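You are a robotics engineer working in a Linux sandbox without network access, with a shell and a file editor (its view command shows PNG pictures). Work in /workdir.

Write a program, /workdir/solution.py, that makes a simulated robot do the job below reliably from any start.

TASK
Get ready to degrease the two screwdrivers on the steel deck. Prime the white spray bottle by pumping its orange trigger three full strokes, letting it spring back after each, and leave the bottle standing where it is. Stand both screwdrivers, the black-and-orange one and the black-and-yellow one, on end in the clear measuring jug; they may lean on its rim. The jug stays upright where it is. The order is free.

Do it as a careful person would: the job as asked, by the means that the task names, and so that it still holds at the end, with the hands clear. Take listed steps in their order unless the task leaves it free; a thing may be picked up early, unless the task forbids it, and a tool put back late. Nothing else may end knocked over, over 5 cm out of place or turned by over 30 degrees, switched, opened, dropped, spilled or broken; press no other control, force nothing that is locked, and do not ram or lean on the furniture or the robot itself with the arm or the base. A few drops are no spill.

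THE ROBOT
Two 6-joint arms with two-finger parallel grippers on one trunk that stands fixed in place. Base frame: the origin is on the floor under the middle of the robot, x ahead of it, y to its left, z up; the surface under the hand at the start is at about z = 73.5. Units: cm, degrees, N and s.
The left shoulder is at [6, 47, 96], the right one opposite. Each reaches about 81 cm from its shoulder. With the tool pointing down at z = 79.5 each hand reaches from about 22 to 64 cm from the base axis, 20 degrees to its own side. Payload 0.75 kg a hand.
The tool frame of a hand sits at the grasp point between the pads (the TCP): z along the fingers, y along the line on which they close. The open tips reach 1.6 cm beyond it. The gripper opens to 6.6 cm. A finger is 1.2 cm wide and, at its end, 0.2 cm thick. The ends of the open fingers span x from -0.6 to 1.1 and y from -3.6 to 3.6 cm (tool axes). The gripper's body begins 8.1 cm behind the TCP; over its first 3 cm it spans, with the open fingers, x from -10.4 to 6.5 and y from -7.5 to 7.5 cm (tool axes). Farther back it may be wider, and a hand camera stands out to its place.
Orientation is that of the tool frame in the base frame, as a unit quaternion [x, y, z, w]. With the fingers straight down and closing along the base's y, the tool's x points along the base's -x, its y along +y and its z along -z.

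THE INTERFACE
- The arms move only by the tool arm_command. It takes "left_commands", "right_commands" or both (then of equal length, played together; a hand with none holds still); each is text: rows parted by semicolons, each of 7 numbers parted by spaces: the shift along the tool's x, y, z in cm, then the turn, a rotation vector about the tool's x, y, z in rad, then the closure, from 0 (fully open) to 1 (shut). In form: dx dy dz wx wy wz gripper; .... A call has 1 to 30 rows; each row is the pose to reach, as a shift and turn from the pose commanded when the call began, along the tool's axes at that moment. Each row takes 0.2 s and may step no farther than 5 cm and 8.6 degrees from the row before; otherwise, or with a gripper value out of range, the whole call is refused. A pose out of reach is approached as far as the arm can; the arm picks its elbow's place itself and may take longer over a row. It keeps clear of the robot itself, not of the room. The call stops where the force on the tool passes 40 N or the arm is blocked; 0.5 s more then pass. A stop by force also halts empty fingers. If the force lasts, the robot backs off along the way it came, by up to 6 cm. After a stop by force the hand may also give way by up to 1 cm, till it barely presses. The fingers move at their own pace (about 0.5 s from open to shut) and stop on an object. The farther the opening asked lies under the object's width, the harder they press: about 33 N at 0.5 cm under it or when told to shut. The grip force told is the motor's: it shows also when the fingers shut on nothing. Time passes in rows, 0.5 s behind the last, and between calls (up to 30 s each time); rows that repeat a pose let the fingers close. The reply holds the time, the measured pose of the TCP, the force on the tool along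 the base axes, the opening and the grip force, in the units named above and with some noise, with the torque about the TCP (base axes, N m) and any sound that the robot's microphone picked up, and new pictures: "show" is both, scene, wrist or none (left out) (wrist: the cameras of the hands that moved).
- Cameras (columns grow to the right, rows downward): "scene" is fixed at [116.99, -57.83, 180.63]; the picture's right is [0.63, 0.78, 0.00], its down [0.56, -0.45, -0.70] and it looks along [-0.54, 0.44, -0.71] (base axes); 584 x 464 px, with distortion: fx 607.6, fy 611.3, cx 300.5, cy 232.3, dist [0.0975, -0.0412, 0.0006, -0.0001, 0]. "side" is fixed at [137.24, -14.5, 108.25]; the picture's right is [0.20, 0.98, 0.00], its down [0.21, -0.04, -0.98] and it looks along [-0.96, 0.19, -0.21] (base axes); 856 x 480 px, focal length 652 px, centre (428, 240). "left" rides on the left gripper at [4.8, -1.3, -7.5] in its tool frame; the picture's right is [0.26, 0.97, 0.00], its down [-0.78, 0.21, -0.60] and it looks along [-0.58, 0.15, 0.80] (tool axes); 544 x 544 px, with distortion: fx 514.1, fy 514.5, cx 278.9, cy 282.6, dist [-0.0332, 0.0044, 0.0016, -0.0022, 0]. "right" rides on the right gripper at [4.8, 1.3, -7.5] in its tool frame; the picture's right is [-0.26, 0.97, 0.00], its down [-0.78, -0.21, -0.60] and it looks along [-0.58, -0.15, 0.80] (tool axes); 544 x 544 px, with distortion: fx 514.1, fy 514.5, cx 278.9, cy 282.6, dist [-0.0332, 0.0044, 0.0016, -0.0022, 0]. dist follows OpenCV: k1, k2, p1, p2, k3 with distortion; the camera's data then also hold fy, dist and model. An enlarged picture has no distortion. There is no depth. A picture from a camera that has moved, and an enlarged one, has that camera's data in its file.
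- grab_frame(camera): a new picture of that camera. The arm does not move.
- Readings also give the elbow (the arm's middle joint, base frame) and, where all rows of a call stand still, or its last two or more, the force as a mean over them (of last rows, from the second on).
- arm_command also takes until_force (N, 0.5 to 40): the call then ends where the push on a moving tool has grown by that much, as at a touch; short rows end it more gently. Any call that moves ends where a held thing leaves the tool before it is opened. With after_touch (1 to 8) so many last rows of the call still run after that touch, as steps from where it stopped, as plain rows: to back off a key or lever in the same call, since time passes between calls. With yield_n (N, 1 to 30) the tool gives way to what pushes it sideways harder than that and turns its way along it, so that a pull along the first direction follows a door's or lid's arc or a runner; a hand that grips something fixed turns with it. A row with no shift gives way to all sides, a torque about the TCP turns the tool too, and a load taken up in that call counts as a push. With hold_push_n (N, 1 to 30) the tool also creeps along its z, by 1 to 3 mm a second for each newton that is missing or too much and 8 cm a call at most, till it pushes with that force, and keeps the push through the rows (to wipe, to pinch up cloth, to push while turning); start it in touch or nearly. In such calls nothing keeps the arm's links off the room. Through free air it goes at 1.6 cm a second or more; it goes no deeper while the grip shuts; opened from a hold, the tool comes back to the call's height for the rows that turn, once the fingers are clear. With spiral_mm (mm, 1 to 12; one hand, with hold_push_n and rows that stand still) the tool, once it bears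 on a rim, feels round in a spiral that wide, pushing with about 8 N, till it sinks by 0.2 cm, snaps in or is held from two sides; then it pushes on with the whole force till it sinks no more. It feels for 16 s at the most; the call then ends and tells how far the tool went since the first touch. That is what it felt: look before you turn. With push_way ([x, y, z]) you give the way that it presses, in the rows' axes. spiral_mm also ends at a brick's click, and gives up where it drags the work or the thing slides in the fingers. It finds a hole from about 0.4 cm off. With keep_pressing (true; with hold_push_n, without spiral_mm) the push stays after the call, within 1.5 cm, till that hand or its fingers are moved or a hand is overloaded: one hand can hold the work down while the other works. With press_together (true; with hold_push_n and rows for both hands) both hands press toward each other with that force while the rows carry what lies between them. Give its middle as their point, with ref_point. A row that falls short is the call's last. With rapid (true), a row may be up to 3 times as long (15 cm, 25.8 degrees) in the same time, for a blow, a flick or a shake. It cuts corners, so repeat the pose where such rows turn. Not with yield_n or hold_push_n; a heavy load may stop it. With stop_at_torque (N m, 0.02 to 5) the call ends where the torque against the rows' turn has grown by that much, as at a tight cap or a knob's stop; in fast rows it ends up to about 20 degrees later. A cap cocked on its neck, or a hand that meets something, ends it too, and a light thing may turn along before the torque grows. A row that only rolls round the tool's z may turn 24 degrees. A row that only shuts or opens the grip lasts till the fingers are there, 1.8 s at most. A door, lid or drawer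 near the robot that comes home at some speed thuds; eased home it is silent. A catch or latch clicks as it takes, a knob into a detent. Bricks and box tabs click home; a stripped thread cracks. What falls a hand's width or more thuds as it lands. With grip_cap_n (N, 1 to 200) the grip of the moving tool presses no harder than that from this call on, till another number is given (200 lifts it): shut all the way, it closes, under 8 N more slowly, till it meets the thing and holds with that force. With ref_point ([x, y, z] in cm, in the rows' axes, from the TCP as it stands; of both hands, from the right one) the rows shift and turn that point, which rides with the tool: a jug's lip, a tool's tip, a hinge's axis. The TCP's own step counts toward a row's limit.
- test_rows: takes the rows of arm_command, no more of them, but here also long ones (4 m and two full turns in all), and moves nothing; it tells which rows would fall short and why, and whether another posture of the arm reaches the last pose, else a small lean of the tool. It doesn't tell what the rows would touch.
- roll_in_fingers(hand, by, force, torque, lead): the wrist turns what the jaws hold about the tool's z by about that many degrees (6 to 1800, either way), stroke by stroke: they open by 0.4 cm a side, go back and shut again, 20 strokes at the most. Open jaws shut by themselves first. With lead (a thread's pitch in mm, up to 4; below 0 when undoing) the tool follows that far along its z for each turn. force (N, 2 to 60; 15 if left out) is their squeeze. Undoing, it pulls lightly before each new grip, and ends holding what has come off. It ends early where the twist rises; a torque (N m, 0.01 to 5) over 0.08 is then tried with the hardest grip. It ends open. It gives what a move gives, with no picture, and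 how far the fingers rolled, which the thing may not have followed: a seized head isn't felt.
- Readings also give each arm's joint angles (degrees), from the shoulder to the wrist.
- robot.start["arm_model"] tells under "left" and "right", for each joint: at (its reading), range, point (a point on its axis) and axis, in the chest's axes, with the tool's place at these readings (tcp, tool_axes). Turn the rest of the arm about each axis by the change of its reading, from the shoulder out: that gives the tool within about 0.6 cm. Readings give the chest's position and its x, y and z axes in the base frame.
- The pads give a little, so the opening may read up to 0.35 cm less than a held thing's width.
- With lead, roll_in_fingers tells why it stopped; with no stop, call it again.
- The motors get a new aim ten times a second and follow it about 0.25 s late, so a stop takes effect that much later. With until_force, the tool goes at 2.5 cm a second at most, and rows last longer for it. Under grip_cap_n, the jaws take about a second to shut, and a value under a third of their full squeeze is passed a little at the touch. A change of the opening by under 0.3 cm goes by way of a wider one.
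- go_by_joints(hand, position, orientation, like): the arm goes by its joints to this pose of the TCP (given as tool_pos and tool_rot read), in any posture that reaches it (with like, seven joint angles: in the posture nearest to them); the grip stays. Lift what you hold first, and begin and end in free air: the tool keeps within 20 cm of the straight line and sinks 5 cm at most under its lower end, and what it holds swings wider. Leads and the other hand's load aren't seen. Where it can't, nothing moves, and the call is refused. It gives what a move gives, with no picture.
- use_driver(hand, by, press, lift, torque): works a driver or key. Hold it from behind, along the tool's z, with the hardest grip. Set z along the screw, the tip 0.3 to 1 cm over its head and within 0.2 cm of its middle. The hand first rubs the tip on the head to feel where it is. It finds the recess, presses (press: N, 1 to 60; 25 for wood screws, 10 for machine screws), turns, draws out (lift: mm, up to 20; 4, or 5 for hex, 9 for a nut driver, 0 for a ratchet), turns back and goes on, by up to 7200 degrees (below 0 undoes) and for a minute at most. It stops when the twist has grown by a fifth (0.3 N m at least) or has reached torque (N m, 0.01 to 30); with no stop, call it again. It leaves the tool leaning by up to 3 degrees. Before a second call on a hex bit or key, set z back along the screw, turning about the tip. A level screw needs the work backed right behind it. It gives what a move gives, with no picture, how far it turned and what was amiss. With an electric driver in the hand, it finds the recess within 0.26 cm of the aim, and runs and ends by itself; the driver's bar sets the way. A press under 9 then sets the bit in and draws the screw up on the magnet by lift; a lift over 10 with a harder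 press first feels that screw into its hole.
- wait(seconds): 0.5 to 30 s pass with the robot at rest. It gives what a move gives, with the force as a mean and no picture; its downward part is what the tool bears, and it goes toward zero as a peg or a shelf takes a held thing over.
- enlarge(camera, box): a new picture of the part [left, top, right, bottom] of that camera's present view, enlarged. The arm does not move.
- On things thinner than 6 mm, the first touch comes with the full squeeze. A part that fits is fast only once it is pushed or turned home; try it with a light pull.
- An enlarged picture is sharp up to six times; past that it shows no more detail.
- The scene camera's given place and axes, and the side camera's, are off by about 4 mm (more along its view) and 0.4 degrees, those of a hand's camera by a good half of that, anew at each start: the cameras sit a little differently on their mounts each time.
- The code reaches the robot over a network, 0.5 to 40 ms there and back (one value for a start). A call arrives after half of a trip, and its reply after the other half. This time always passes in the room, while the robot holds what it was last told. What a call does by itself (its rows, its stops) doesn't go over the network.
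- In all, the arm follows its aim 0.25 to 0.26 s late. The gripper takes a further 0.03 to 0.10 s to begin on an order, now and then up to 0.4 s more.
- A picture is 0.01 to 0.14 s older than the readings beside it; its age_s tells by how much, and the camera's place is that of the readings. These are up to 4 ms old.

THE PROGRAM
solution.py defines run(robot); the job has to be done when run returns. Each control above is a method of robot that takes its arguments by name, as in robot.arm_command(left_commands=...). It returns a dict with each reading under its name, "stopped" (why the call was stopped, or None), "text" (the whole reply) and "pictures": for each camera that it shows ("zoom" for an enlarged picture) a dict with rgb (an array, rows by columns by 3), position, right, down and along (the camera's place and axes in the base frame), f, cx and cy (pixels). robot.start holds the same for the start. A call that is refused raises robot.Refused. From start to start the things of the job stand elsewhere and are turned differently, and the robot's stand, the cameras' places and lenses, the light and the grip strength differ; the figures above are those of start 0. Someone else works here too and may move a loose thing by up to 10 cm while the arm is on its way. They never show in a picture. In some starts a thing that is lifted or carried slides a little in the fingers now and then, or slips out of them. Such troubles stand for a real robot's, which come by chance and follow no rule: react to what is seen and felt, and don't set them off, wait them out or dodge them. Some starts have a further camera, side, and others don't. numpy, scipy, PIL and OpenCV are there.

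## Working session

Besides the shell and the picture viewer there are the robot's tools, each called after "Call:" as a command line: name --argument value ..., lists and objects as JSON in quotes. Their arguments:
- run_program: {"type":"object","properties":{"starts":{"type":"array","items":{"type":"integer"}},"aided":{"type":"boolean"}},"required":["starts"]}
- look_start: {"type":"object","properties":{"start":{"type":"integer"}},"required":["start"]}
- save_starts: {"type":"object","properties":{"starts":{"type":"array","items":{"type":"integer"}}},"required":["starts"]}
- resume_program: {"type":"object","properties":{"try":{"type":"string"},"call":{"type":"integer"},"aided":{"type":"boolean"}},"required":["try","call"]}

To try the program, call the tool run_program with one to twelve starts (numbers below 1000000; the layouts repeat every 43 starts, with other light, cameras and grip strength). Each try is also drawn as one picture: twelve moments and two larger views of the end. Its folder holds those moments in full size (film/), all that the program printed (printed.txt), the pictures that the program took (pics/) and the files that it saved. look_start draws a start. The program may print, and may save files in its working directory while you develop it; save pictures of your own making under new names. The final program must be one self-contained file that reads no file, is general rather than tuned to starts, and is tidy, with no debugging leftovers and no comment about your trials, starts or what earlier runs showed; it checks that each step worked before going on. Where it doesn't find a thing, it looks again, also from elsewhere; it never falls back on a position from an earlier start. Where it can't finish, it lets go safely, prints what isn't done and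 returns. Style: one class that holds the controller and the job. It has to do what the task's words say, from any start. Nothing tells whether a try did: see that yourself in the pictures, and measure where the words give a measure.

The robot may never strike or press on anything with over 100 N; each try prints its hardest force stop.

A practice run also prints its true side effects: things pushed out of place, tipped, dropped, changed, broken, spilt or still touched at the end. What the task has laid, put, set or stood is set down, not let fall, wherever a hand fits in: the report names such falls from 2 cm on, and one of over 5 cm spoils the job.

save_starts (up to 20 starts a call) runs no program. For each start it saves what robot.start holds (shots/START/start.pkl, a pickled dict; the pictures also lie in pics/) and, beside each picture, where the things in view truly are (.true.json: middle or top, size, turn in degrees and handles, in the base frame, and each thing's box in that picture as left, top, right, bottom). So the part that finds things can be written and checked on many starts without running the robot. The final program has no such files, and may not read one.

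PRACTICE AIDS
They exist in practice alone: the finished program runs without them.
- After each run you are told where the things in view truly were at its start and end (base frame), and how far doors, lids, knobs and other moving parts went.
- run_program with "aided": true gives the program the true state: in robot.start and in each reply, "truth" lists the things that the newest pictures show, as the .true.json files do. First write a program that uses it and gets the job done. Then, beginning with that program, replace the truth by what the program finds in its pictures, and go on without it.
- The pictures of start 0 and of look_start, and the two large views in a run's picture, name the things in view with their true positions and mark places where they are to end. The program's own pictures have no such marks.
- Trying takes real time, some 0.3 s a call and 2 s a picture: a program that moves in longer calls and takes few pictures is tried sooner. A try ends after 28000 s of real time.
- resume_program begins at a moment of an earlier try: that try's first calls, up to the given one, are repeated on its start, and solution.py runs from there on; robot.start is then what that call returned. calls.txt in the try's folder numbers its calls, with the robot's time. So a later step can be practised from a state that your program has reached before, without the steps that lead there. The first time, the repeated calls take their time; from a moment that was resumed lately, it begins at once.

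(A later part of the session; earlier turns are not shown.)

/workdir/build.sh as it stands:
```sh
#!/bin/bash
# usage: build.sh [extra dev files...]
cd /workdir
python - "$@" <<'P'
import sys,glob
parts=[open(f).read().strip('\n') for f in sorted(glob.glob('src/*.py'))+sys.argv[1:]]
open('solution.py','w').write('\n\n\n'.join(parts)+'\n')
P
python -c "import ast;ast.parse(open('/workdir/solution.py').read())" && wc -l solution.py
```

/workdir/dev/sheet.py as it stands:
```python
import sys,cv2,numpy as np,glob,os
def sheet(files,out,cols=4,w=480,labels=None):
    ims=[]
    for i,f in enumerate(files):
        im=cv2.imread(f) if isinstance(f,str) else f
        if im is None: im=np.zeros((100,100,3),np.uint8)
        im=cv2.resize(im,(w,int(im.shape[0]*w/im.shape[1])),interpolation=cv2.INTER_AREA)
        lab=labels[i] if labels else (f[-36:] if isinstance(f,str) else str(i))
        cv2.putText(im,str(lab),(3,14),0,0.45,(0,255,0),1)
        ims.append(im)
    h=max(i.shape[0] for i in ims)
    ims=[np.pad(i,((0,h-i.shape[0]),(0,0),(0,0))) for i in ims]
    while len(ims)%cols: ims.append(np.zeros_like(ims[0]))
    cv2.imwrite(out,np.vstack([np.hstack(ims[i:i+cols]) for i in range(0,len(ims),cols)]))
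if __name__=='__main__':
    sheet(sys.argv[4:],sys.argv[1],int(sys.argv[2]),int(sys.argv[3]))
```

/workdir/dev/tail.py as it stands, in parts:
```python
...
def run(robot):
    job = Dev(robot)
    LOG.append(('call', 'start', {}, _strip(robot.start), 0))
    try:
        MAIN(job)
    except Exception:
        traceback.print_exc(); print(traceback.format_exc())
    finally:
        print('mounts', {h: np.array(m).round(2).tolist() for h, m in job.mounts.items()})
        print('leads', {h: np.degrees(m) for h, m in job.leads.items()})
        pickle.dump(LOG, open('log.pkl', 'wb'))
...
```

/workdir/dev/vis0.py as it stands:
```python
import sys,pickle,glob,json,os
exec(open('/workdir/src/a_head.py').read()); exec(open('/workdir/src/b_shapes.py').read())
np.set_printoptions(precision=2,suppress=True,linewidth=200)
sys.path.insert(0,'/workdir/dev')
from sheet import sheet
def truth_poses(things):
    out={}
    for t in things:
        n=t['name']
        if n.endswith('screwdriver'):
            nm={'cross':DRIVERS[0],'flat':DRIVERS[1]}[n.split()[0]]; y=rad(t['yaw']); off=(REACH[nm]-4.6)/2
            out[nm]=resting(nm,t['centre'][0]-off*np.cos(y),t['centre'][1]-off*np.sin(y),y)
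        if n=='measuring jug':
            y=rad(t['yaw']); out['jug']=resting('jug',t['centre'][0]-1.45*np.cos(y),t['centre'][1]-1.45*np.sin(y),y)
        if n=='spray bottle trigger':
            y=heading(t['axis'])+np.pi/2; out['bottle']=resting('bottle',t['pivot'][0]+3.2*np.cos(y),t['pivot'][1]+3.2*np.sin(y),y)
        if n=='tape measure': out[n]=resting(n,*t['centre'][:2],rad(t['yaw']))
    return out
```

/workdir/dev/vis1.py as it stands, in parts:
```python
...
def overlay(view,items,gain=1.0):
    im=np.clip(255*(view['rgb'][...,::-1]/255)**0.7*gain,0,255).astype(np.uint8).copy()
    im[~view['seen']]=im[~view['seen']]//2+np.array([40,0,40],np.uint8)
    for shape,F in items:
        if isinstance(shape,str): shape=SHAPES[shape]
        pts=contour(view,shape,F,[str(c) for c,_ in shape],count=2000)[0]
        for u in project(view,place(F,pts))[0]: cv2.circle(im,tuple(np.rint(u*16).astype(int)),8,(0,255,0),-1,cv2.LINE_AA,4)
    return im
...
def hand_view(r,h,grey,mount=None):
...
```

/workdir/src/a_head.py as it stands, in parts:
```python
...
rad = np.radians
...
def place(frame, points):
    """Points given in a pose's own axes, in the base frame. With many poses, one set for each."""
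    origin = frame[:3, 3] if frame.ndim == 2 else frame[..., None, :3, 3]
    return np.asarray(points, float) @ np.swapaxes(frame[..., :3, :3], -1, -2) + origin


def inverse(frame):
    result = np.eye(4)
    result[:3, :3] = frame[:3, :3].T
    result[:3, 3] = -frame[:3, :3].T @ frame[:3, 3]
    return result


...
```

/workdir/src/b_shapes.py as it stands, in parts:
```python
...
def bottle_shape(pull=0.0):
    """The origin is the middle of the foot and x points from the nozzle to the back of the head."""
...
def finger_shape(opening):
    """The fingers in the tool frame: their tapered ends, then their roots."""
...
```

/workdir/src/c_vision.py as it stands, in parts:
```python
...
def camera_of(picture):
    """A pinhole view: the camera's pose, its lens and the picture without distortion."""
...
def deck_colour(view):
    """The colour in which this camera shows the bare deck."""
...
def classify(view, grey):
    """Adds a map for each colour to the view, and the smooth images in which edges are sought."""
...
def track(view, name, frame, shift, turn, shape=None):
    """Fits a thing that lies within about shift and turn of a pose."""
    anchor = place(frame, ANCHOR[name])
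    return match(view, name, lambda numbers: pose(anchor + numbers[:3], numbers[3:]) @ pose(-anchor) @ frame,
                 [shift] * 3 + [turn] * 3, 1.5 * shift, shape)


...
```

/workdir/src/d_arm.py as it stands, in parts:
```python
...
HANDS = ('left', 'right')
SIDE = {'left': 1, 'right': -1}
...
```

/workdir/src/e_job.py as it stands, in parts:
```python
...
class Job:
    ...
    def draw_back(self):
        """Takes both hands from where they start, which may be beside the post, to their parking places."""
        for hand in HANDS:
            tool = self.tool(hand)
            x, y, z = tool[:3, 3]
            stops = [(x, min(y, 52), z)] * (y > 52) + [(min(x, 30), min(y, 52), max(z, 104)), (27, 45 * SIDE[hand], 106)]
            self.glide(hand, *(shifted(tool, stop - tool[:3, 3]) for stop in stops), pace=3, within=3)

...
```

```bash
cd /workdir && python - <<'E'
s=open('src/e_job.py').read()
s=s.replace("""            stops = [(x, min(y, 52), z)] * (y > 52) + [(min(x, 30), min(y, 52), max(z, 104)), (27, 45 * SIDE[hand], 106)]
""","""            stops = (x, min(y, 52), z), (min(x, 30), min(y, 52), max(z, 104)), (27, 45 * SIDE[hand], 106)
""")
open('src/e_job.py','w').write(s)
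s=open('dev/tail.py').read()
s=s.replace("traceback.print_exc(); print(","print(")
open('dev/tail.py','w').write(s)
E
./build.sh dev/tail.py
```

```text
1032 solution.py
```

Call:
run_program --starts '[12]' --aided true

```text
start 12: the program ran to its end; ended at 52 s after 44 calls; force stops 1, the hardest at 40 N; side effects: spray tipped; spray was pushed out of place; spray is still touched; picture: runs/007_start12/film.png
truly, at the start (base frame, cm): spray bottle trigger middle [51.5, 12.1, 96.0], turned to -0.0 degrees (shut 0.0, open 20.0); cross screwdriver middle [52.2, -44.7, 75.0], turned 91.0 degrees; flat screwdriver middle [36.5, -26.8, 75.0], turned -73.0 degrees; tape measure middle [41.5, -49.1, 76.8], turned 90.0 degrees; measuring jug middle [55.9, -7.9, 80.7], turned -141.0 degrees
truly, at the end (base frame, cm): spray bottle trigger middle [17.8, 62.0, 85.7], turned to -0.0 degrees (shut 0.0, open 20.0); cross screwdriver middle [52.2, -44.7, 75.0], turned 91.0 degrees; flat screwdriver middle [36.5, -26.8, 75.0], turned -73.0 degrees; spray bottle middle [24.1, 55.8, 81.7], turned -112.0 degrees; tape measure middle [41.5, -49.1, 76.8], turned 90.0 degrees
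truly, parts that move: spray bottle trigger turns from 0 (shut) to 20 (open) degrees: -0 at the start, -0 to 20 on the way, -0 at the end
0.28  0.06  0.14 -0.24 -0.24  0.13] o 6.59 0.0 F [-6.1, 9.6, 4.6]
      truth trigger 20.0 [51.5, 12.3, 98.5]
SOUND ['heard: click']
#37 t40 l 8 [50.47 12.96 93.08] miss [ 0.01 -0.1  -0.31] [-0.02  0.48 -0.16  0.22  0.06  0.28] o 4.47 31.7 F [8.3, -11.5, -4.7]
      truth trigger 20.0 [51.5, 12.3, 98.5]
      truth trigger 20.0 [51.5, 12.3, 98.5]
#40 t43 l 8 [50.26 12.34 93.12] miss [-0.17 -0.17 -0.23] [-0.26  0.17  0.04 -0.11 -0.11  0.08] o 6.61 0.1 F [-6.5, 9.8, 5.6]
#43 t47 l 14 [39.21 12.8  97.91] miss [-0.23  0.13 -1.44] [-0.3   1.34  0.51 -0.69 -0.08 -1.73] o 6.61 0.1 F [7.5, -14.5, -17.7]
STOP stopped in row 21 (left hand): the force on the tool passed its limit at 40 N (the readings are from after the stop); the commanded pose is now the measured one
#44 t52 l 29 [ 35.26  45.11 103.02] miss [ 8.26  0.11 -2.98] [-24.64  17.2    0.92  40.91  -6.52  16.28] o 6.61 0.0 F [-0.7, 1.3, 4.7]
Traceback (most recent call last):
  File "solution.py", line 1024, in run
    MAIN(job)
    ~~~~^^^^^
  File "solution.py", line 1032, in MAIN
    job.run()
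    ~~~~~~~^^
  File "solution.py", line 973, in run
    self.prime()
    ~~~~~~~~~~^^
  File "solution.py", line 964, in prime
    self.park(hand)
    ~~~~~~~~~^^^^^^
  File "solution.py", line 833, in park
    self.travel(hand, goal)
    ~~~~~~~~~~~^^^^^^^^^^^^
  File "solution.py", line 825, in travel
    self.follow(hand, fine[np.searchsorted(run, np.cumsum(speeds) / speeds.sum() * run[-1]).clip(0, len(run) - 1)])
    ~~~~~~~~~~~^^^^^^^^^^^^^^^^^^^^^^^^^^^^^^^^^^^^^^^^^^^^^^^^^^^^^^^^^^^^^^^^^^^^^^^^^^^^^^^^^^^^^^^^^^^^^^^^^^^^
  File "solution.py", line 1016, in follow
    return super().follow(hand, path, closures, learn, **options)
           ~~~~~~~~~~~~~~^^^^^^^^^^^^^^^^^^^^^^^^^^^^^^^^^^^^^^^^
  File "solution.py", line 769, in follow
    raise RuntimeError(f'the {hand} arm was stopped: {stopped}')
RuntimeError: the left arm was stopped: stopped in row 21 (left hand): the force on the tool passed its limit at 40 N (the readings are from after the stop); the commanded pose is now the measured one

mounts {'left': [[0.13, 0.19, 0.15], [0.13, 0.19, 0.12], [0.12, 0.2, 0.1], [0.1, 0.19, 0.1], [0.11, 0.19, 0.13], [0.13, 0.19, 0.11], [0.13, 0.2, 0.1], [0.13, 0.2, 0.14]], 'right': []}
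leads {'left': array([[-0.34, -2.99, -0.4 , -0.51, -0.44, -0.58],
       [-0.14, -0.15, -0.15, -0.27,  0.01,  0.62]]), 'right': array([[ 0.14, -1.28, -0.5 , -0.54, -0.2 ,  0.14],
       [ 0.4 , -0.1 ,  0.4 ,  0.2 ,  0.07,  0.67]])}
```

```bash
cd /workdir && cut -c1-230 runs/007_start12/printed.txt | head -70
```

```text
#1 t3 l 11 [ 26.57  44.95 106.56] miss [-0.43 -0.05  0.56] [-0.9  -1.83  0.2   0.69  0.07 -0.76] o 6.61 0.0 F [11.8, 0.9, 3.6]
#2 t6 r 11 [ 26.56 -45.14 106.64] miss [-0.44 -0.14  0.64] [-0.68 -1.95  0.13  0.43  0.17 -1.01] o 6.58 0.1 F [10.7, 2.2, 5.2]
    sight bottle score 0.79 shown 1.00 [50.37 15.75 73.5 ] yaw 92 [ 0.18  0.06 -0.07] 
    sight bottle score 0.85 shown 1.00 [50.61 15.72 73.5 ] yaw 90 [-1.04  0.3   0.4 ] 
    sight jug score 0.80 shown 1.00 [56.07 -7.31 73.5 ] yaw -0 [ 0.07  0.19 -0.  ] 
    sight jug score 0.75 shown 1.00 [56.19 -7.18 73.5 ] yaw -0 [ 0.12  0.38 -0.  ] 
    sight orange screwdriver score 0.80 shown 1.00 [ 51.7  -50.95  75.02] yaw 87 [-0.41 -0.12 -0.03] 
    sight orange screwdriver score 0.79 shown 1.00 [ 51.74 -50.89  75.02] yaw 88 [-0.46 -0.19 -0.04] 
    sight yellow screwdriver score 0.75 shown 1.00 [ 33.73 -21.46  75.02] yaw -67 [-0.56  0.13  0.12] 
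    sight yellow screwdriver score 0.84 shown 1.00 [ 33.78 -21.45  75.02] yaw -72 [-1.31  0.24 -0.01] 
    sight tape measure score 0.86 shown 1.00 [ 40.54 -49.83  73.5 ] yaw 90 [0.09 0.22 0.  ] 
    sight tape measure score 0.84 shown 1.00 [ 40.65 -49.73  73.5 ] yaw 88 [0.06 0.2  0.07] 
#9 t14 l 29 [39.91 14.58 99.71] miss [ 0.3   0.32 -0.09] [0.61 0.24 0.33 0.79 0.3  0.41] o 6.61 0.0 F [1.2, -3.6, 3.5]
    sight bottle score 0.83 shown 1.00 [50.68 14.76 73.29] yaw 88 [ 2.31 -0.36 -0.29] 
#11 t17 l 6 [44.17 12.71 95.88] miss [ 0.36  0.43 -0.02] [ 0.58  0.2  -0.06  0.03  0.42  0.09] o 6.61 0.1 F [-6.2, 10.3, 5.2]
    track bottle score 0.81 shown 1.00 [51.14 14.78 73.23] yaw 88 [ 0.11  0.09 -0.07] [-0.18 -0.89 -0.19]
#13 t18 l 4 [47.02 12.56 93.53] miss [0.14 0.15 0.21] [ 0.18 -0.25 -0.1  -0.27 -0.04  0.85] o 6.61 0.1 F [-8.0, 9.5, 6.3]
#14 t19 l 1 [47.   12.42 93.46] miss [0.12 0.01 0.14] [ 0.11 -0.   -0.23  0.01  0.07 -0.22] o 6.61 0.0 F [1.3, -1.4, 3.8]
#15 t20 l 1 [46.97 12.42 93.31] miss [ 0.09  0.01 -0.01] [ 0.17  0.04  0.03  0.39 -0.07  0.37] o 6.61 0.1 F [0.8, -2.0, 4.9]
    track bottle score 0.80 shown 0.82 [50.57 14.97 73.12] yaw 88 [ 0.01  0.02 -0.1 ] [0.42 1.53 0.08]
#17 t21 l 1 [47.56 12.55 92.85] miss [-0.09  0.14 -0.45] [-0.04  0.38  0.25 -0.12  0.13  0.16] o 6.61 0.0 F [-3.1, 4.5, -4.2]
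#18 t22 l 1 [47.65 12.46 92.87] miss [ 0.    0.05 -0.43] [ 0.09  0.34  0.18  0.21 -0.24 -0.18] o 6.61 0.1 F [-1.9, -0.5, -8.4]
#19 t23 l 1 [47.62 12.34 93.28] miss [-0.03 -0.07 -0.02] [-0.12  0.27 -0.22 -0.04  0.37 -0.18] o 6.61 0.0 F [-0.2, 3.5, -7.8]
    track bottle score 0.83 shown 0.78 [50.52 15.03 73.17] yaw 88 [-0.    0.02  0.04] [0.12 0.12 0.  ]
#21 t25 l 3 [50.54 12.3  93.52] miss [ 0.1  -0.04  0.17] [ 0.09 -0.13 -0.18  0.04 -0.19  0.28] o 6.61 0.0 F [-9.7, 11.1, 4.2]
#22 t26 l 1 [50.55 12.35 93.44] miss [0.11 0.01 0.09] [ 0.16 -0.08 -0.04  0.25 -0.18  0.14] o 6.61 0.0 F [3.8, -1.5, 5.9]
#23 t27 l 1 [50.42 12.32 93.32] miss [-0.02 -0.02 -0.03] [-0.03  0.05  0.01  0.07  0.07  0.13] o 6.61 0.1 F [3.3, -2.0, 4.4]
    track bottle score 0.80 shown 0.92 [50.54 15.2  73.18] yaw 87 [0.01 0.17 0.01] [ 0.01  0.02 -0.78]
      truth trigger 20.0 [51.4, 12.3, 98.3]
SOUND ['heard: click']
#25 t29 l 8 [50.43 13.07 93.11] miss [-0.03  0.01 -0.28] [-0.08  0.45 -0.1  -0.07  0.35  0.36] o 4.53 31.7 F [7.8, -12.6, -5.5]
      truth trigger 20.0 [51.4, 12.3, 98.3]
      truth trigger 20.0 [51.4, 12.3, 98.3]
#28 t32 l 8 [50.33 12.38 93.08] miss [-0.1  -0.13 -0.27] [-0.18  0.34 -0.05  0.03  0.07 -0.12] o 6.57 0.3 F [-6.4, 10.4, 4.4]
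      truth trigger 20.0 [51.4, 12.3, 98.4]
SOUND ['heard: click']
#31 t35 l 8 [50.38 12.96 93.05] miss [-0.08 -0.1  -0.34] [-0.05  0.42  0.13  0.55  0.14 -0.12] o 4.47 31.6 F [8.0, -11.2, -3.3]
      truth trigger 20.0 [51.4, 12.3, 98.4]
      truth trigger 20.0 [51.4, 12.3, 98.4]
#34 t38 l 8 [50.23 12.36 93.11] miss [-0.2  -0.15 -0.24] [-0.28  0.06  0.14 -0.24 -0.24  0.13] o 6.59 0.0 F [-6.1, 9.6, 4.6]
      truth trigger 20.0 [51.5, 12.3, 98.5]
SOUND ['heard: click']
#37 t40 l 8 [50.47 12.96 93.08] miss [ 0.01 -0.1  -0.31] [-0.02  0.48 -0.16  0.22  0.06  0.28] o 4.47 31.7 F [8.3, -11.5, -4.7]
      truth trigger 20.0 [51.5, 12.3, 98.5]
      truth trigger 20.0 [51.5, 12.3, 98.5]
#40 t43 l 8 [50.26 12.34 93.12] miss [-0.17 -0.17 -0.23] [-0.26  0.17  0.04 -0.11 -0.11  0.08] o 6.61 0.1 F [-6.5, 9.8, 5.6]
#43 t47 l 14 [39.21 12.8  97.91] miss [-0.23  0.13 -1.44] [-0.3   1.34  0.51 -0.69 -0.08 -1.73] o 6.61 0.1 F [7.5, -14.5, -17.7]
STOP stopped in row 21 (left hand): the force on the tool passed its limit at 40 N (the readings are from after the stop); the commanded pose is now the measured one
#44 t52 l 29 [ 35.26  45.11 103.02] miss [ 8.26  0.11 -2.98] [-24.64  17.2    0.92  40.91  -6.52  16.28] o 6.61 0.0 F [-0.7, 1.3, 4.7]
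Traceback (most recent call last):
  File "solution.py", line 1024, in run
    MAIN(job)
    ~~~~^^^^^
  File "solution.py", line 1032, in MAIN
    job.run()
    ~~~~~~~^^
  File "solution.py", line 973, in run
    self.prime()
    ~~~~~~~~~~^^
  File "solution.py", line 964, in prime
    self.park(hand)
    ~~~~~~~~~^^^^^^
  File "solution.py", line 833, in park
    self.travel(hand, goal)
    ~~~~~~~~~~~^^^^^^^^^^^^
  File "solution.py", line 825, in travel
    self.follow(hand, fine[np.searchsorted(run, np.cumsum(speeds) / speeds.sum() * run[-1]).clip(0, len(run) - 1)])
    ~~~~~~~~~~~^^^^^^^^^^^^^^^^^^^^^^^^^^^^^^^^^^^^^^^^^^^^^^^^^^^^^^^^^^^^^^^^^^^^^^^^^^^^^^^^^^^^^^^^^^^^^^^^^^^^
  File "solution.py", line 1016, in follow
    return super().follow(hand, path, closures, learn, **options)
```

View /workdir/runs/007_start12/film.png

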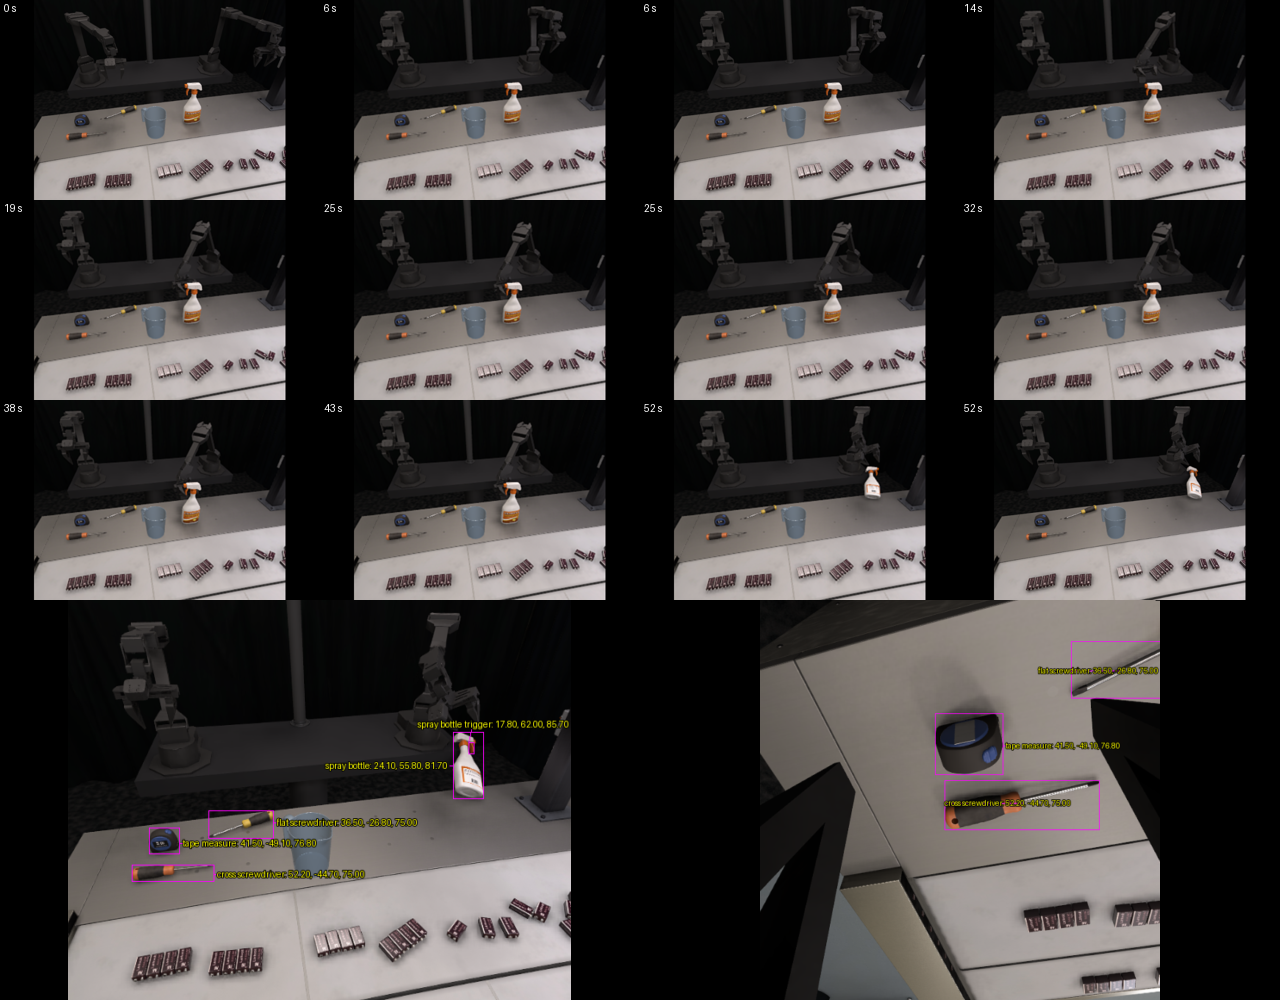

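```bash
cd /workdir && ls runs/007_start12/pics | grep png | tr '\n' ' '; P=runs/007_start12/pics; python dev/sheet.py v/s1.png 4 440 $P/020_left.png $P/024_left.png $P/026_left.png $P/029_left.png $P/038_left.png $P/041_left.png $P/027_zoom.png $P/030_zoom.png $P/033_zoom.png $P/036_zoom.png $P/039_zoom.png $P/042_zoom.png
```

```text
000_left.png 000_right.png 000_scene.png 000_side.png 004_scene.png 005_zoom.png 006_zoom.png 007_zoom.png 008_zoom.png 009_zoom.png 012_left.png 014_left.png 019_left.png 023_left.png 028_left.png 030_left.png 031_zoom.png 034_left.png 035_zoom.png 037_left.png 038_zoom.png 041_left.png 042_zoom.png 044_left.png 045_zoom.png 048_left.png 049_zoom.png [ WARN:0@0.011] global loadsave.cpp:275 findDecoder imread_('runs/007_start12/pics/020_left.png'): can't open/read file: check file path/integrity
[ WARN:0@0.012] global loadsave.cpp:275 findDecoder imread_('runs/007_start12/pics/024_left.png'): can't open/read file: check file path/integrity
[ WARN:0@0.012] global loadsave.cpp:275 findDecoder imread_('runs/007_start12/pics/026_left.png'): can't open/read file: check file path/integrity
[ WARN:0@0.013] global loadsave.cpp:275 findDecoder imread_('runs/007_start12/pics/029_left.png'): can't open/read file: check file path/integrity
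[ WARN:0@0.013] global loadsave.cpp:275 findDecoder imread_('runs/007_start12/pics/038_left.png'): can't open/read file: check file path/integrity
[ WARN:0@0.028] global loadsave.cpp:275 findDecoder imread_('runs/007_start12/pics/027_zoom.png'): can't open/read file: check file path/integrity
[ WARN:0@0.028] global loadsave.cpp:275 findDecoder imread_('runs/007_start12/pics/030_zoom.png'): can't open/read file: check file path/integrity
[ WARN:0@0.028] global loadsave.cpp:275 findDecoder imread_('runs/007_start12/pics/033_zoom.png'): can't open/read file: check file path/integrity
[ WARN:0@0.029] global loadsave.cpp:275 findDecoder imread_('runs/007_start12/pics/036_zoom.png'): can't open/read file: check file path/integrity
[ WARN:0@0.029] global loadsave.cpp:275 findDecoder imread_('runs/007_start12/pics/039_zoom.png'): can't open/read file: check file path/integrity
```

View /workdir/v/s1.png

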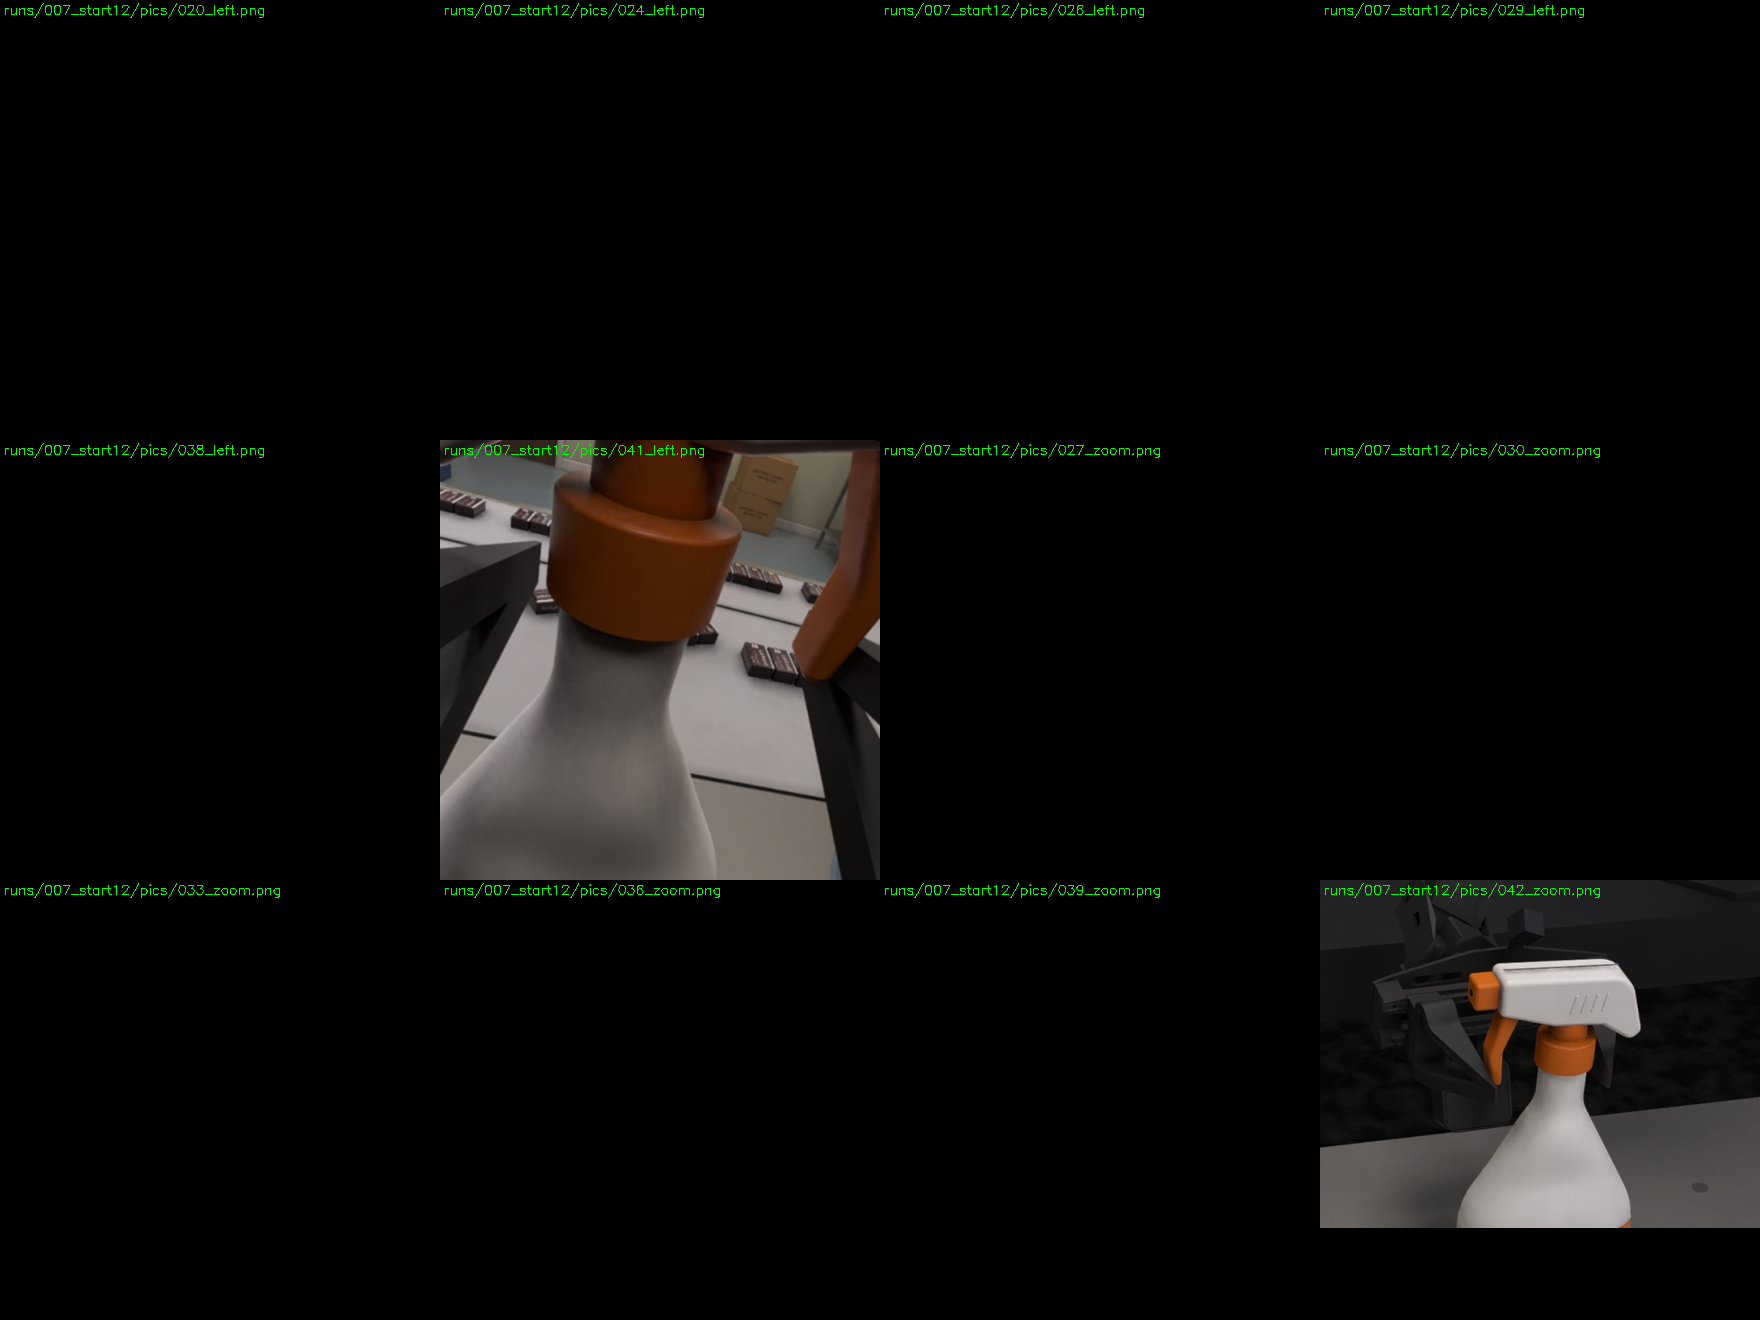

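```bash
cd /workdir && P=runs/007_start12/pics; python dev/sheet.py v/s1.png 4 400 $P/023_left.png $P/028_left.png $P/030_left.png $P/034_left.png $P/037_left.png $P/044_left.png $P/048_left.png $P/031_zoom.png $P/035_zoom.png $P/045_zoom.png $P/049_zoom.png; cat runs/007_start12/calls.txt | cut -c1-150 | tail -22
```

```text
23 26.7 s arm_command
24 26.7 s grab_frame
25 29.2 s arm_command
26 29.2 s grab_frame
27 29.3 s enlarge
28 32.1 s arm_command
29 32.1 s grab_frame
30 32.2 s enlarge
31 34.6 s arm_command
32 34.6 s grab_frame
33 34.7 s enlarge
34 37.7 s arm_command
35 37.7 s grab_frame
36 37.8 s enlarge
37 40.2 s arm_command
38 40.3 s grab_frame
39 40.4 s enlarge
40 43.1 s arm_command
41 43.2 s grab_frame
42 43.2 s enlarge
43 46.8 s arm_command
44 51.6 s arm_command
```

View /workdir/v/s1.png

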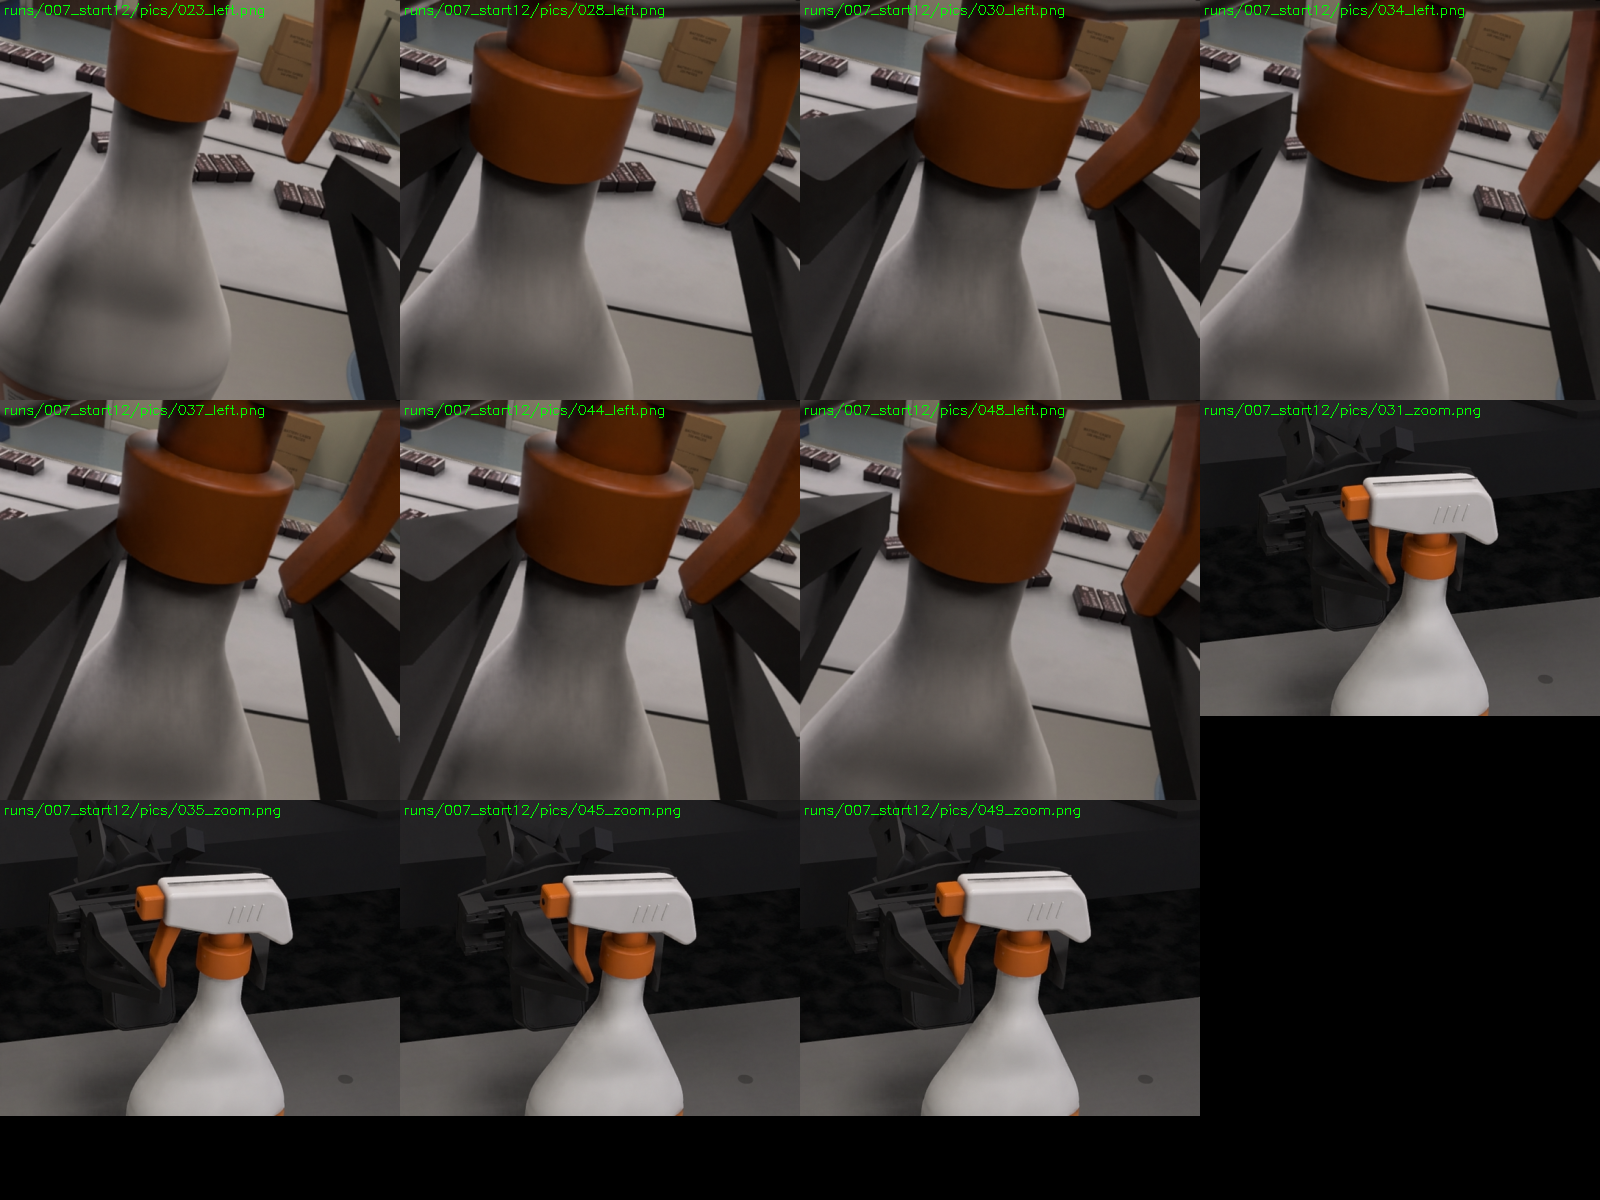

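```bash
cd /workdir && cat > dev/logs.py <<'E'
import sys,pickle,glob,json,os
for f in sorted(glob.glob('/workdir/src/*.py')): exec(open(f).read())
np.set_printoptions(precision=2,suppress=True,linewidth=200)
sys.path.insert(0,'/workdir/dev')
from sheet import sheet
exec(open('/workdir/dev/vis0.py').read().split('from sheet import sheet')[1])
exec(open('/workdir/dev/vis1.py').read().split('\n',1)[1])
def load_run(n):
    d=glob.glob('/workdir/runs/%03d_*'%int(n))[0]; L=pickle.load(open(d+'/log.pkl','rb')); calls={}; state={}
    for e in L:
        if e[0]=='call':
            r=e[3]
            for p in r['pictures'].values(): p['rgb']=cv2.imdecode(np.frombuffer(p['png'],np.uint8),1)[...,::-1]
            state={**state,**r}; calls[e[4]]=dict(state,control=e[1],args=e[2],pictures=r['pictures'],fits=[],own=r)
            last=e[4]
        else: calls[last]['fits'].append(e)
    greys={c:deck_colour(camera_of(p)) for c,p in calls[0]['pictures'].items()}
    return calls,greys
def view_of(calls,greys,n,mount=None):
    c=calls[n]; cam=c['args']['camera']
    if cam in HANDS and c['control']=='grab_frame': return hand_view(c,cam,greys[cam],mount)
    return classify(camera_of(list(c['pictures'].values())[0]),greys[cam])
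E
cat > /tmp/a.py <<'E'
exec(open('/workdir/dev/logs.py').read())
C,G=load_run(7)
print({k:v for k,v in C[25]['own'].items() if k not in('truth','text')}); print(C[24]['own'].keys()); print(C[27]['own'].keys())
F=C[24]['fits'][-1][2]['pose']; ims=[]
for n in [20,24,26,29,32,35,38,41]:
    v=view_of(C,G,n,np.array([.13,.19,.12])); out=[]
    for pull in (0,5,10,15,20,25):
        s=track(v,'bottle',F,0.8,rad(2),bottle_shape(rad(pull))); out.append((s['score'],pull,s))
    sc,pull,s=max(out,key=lambda o:o[0]); rel=inverse(s['pose'])@v['tool']
    print(n,[round(o[0],2) for o in out],'tcp in bottle',rel[:3,3],'bottle',place(s['pose'],21*Z),np.degrees(s['numbers'][3:]))
    ims.append(overlay(v,[(bottle_shape(rad(pull)),s['pose']),(finger_shape(C[n]['left_opening']),v['tool'])]))
sheet(ims,'/workdir/v/s1.png',4,400)
E
python /tmp/a.py
```

```text
{'stopped': None, 'time_s': 29.2, 'left_tool_pos': [50.43, 13.07, 93.11], 'left_tool_rot': [0.706, -0.04, 0.707, -0.009], 'left_wrist_force': [7.8, -12.6, -5.5], 'left_mean force': [8.08, -12.64, -4.86], 'left_ft_torque': [0.05, -0.37, 0.28], 'left_opening': 4.53, 'left_gripper_force': 31.7, 'left_joint angles': [53.5, 36.3, 0.0, 105.5, -122.6, 67.0, -35.5], 'left_elbow': [19.32, 28.97, 116.27], 'right_tool_pos': [26.38, -45.23, 106.58], 'right_tool_rot': [-0.001, 1.0, 0.002, 0.009], 'right_wrist_force': [4.3, 0.9, 0.9], 'right_mean force': [3.75, 0.78, 0.19], 'right_ft_torque': [0.04, -0.02, -0.03], 'right_opening': 6.58, 'right_gripper_force': 0.0, 'right_joint angles': [4.8, -30.0, 0.0, 117.0, 0.1, 92.1, 4.7], 'right_elbow': [-3.81, -47.98, 124.97], "left joints allow a turn about the tool's z of": [140.0, -210.0], 'chest position': [-0.01, 0.0, 96.01], 'chest axes': [[1.0, 0.0, 0.0], [0.0, 1.0, 0.0], [0.0, 0.0, 1.0]], 'heard':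 'click', 'pictures': {}}
dict_keys(['stopped', 'text', 'taken', 'truth', 'pictures'])
dict_keys(['stopped', 'text', '5.61 times; it has an f, cx and cy of its own', 'truth', 'pictures'])
20 [0.83, 0.69, 0.49, 0.51, 0.49, 0.43] tcp in bottle [-1.6   2.81 20.25] bottle [50.49 13.8  94.13] [-0.02 -0.04  0.74]
24 [0.81, 0.67, 0.53, 0.48, 0.44, 0.42] tcp in bottle [-1.69  0.01 20.29] bottle [50.51 13.97 94.13] [-0.02 -0.02 -0.02]
26 [0.49, 0.5, 0.55, 0.59, 0.7, 0.67] tcp in bottle [-0.71  0.11 20.11] bottle [50.52 13.74 94.04] [-0.61 -2.58  1.43]
29 [0.78, 0.7, 0.58, 0.54, 0.5, 0.47] tcp in bottle [-1.14 -0.05 20.01] bottle [50.32 13.48 94.12] [-0.56 -0.37 -0.1 ]
32 [0.48, 0.5, 0.53, 0.61, 0.72, 0.69] tcp in bottle [-0.67  0.14 19.99] bottle [50.47 13.59 94.09] [-1.71 -3.23  1.44]
35 [0.79, 0.71, 0.58, 0.54, 0.51, 0.47] tcp in bottle [-1.1  -0.05 20.  ] bottle [50.21 13.42 94.15] [-0.98 -0.75  0.26]
38 [0.49, 0.5, 0.53, 0.6, 0.72, 0.67] tcp in bottle [-0.62  0.12 19.98] bottle [50.54 13.56 94.12] [-2.05 -3.29  1.81]
41 [0.78, 0.71, 0.58, 0.53, 0.49, 0.46] tcp in bottle [-1.07 -0.08 19.94] bottle [50.19 13.39 94.2 ] [-1.84 -0.95  0.68]
```

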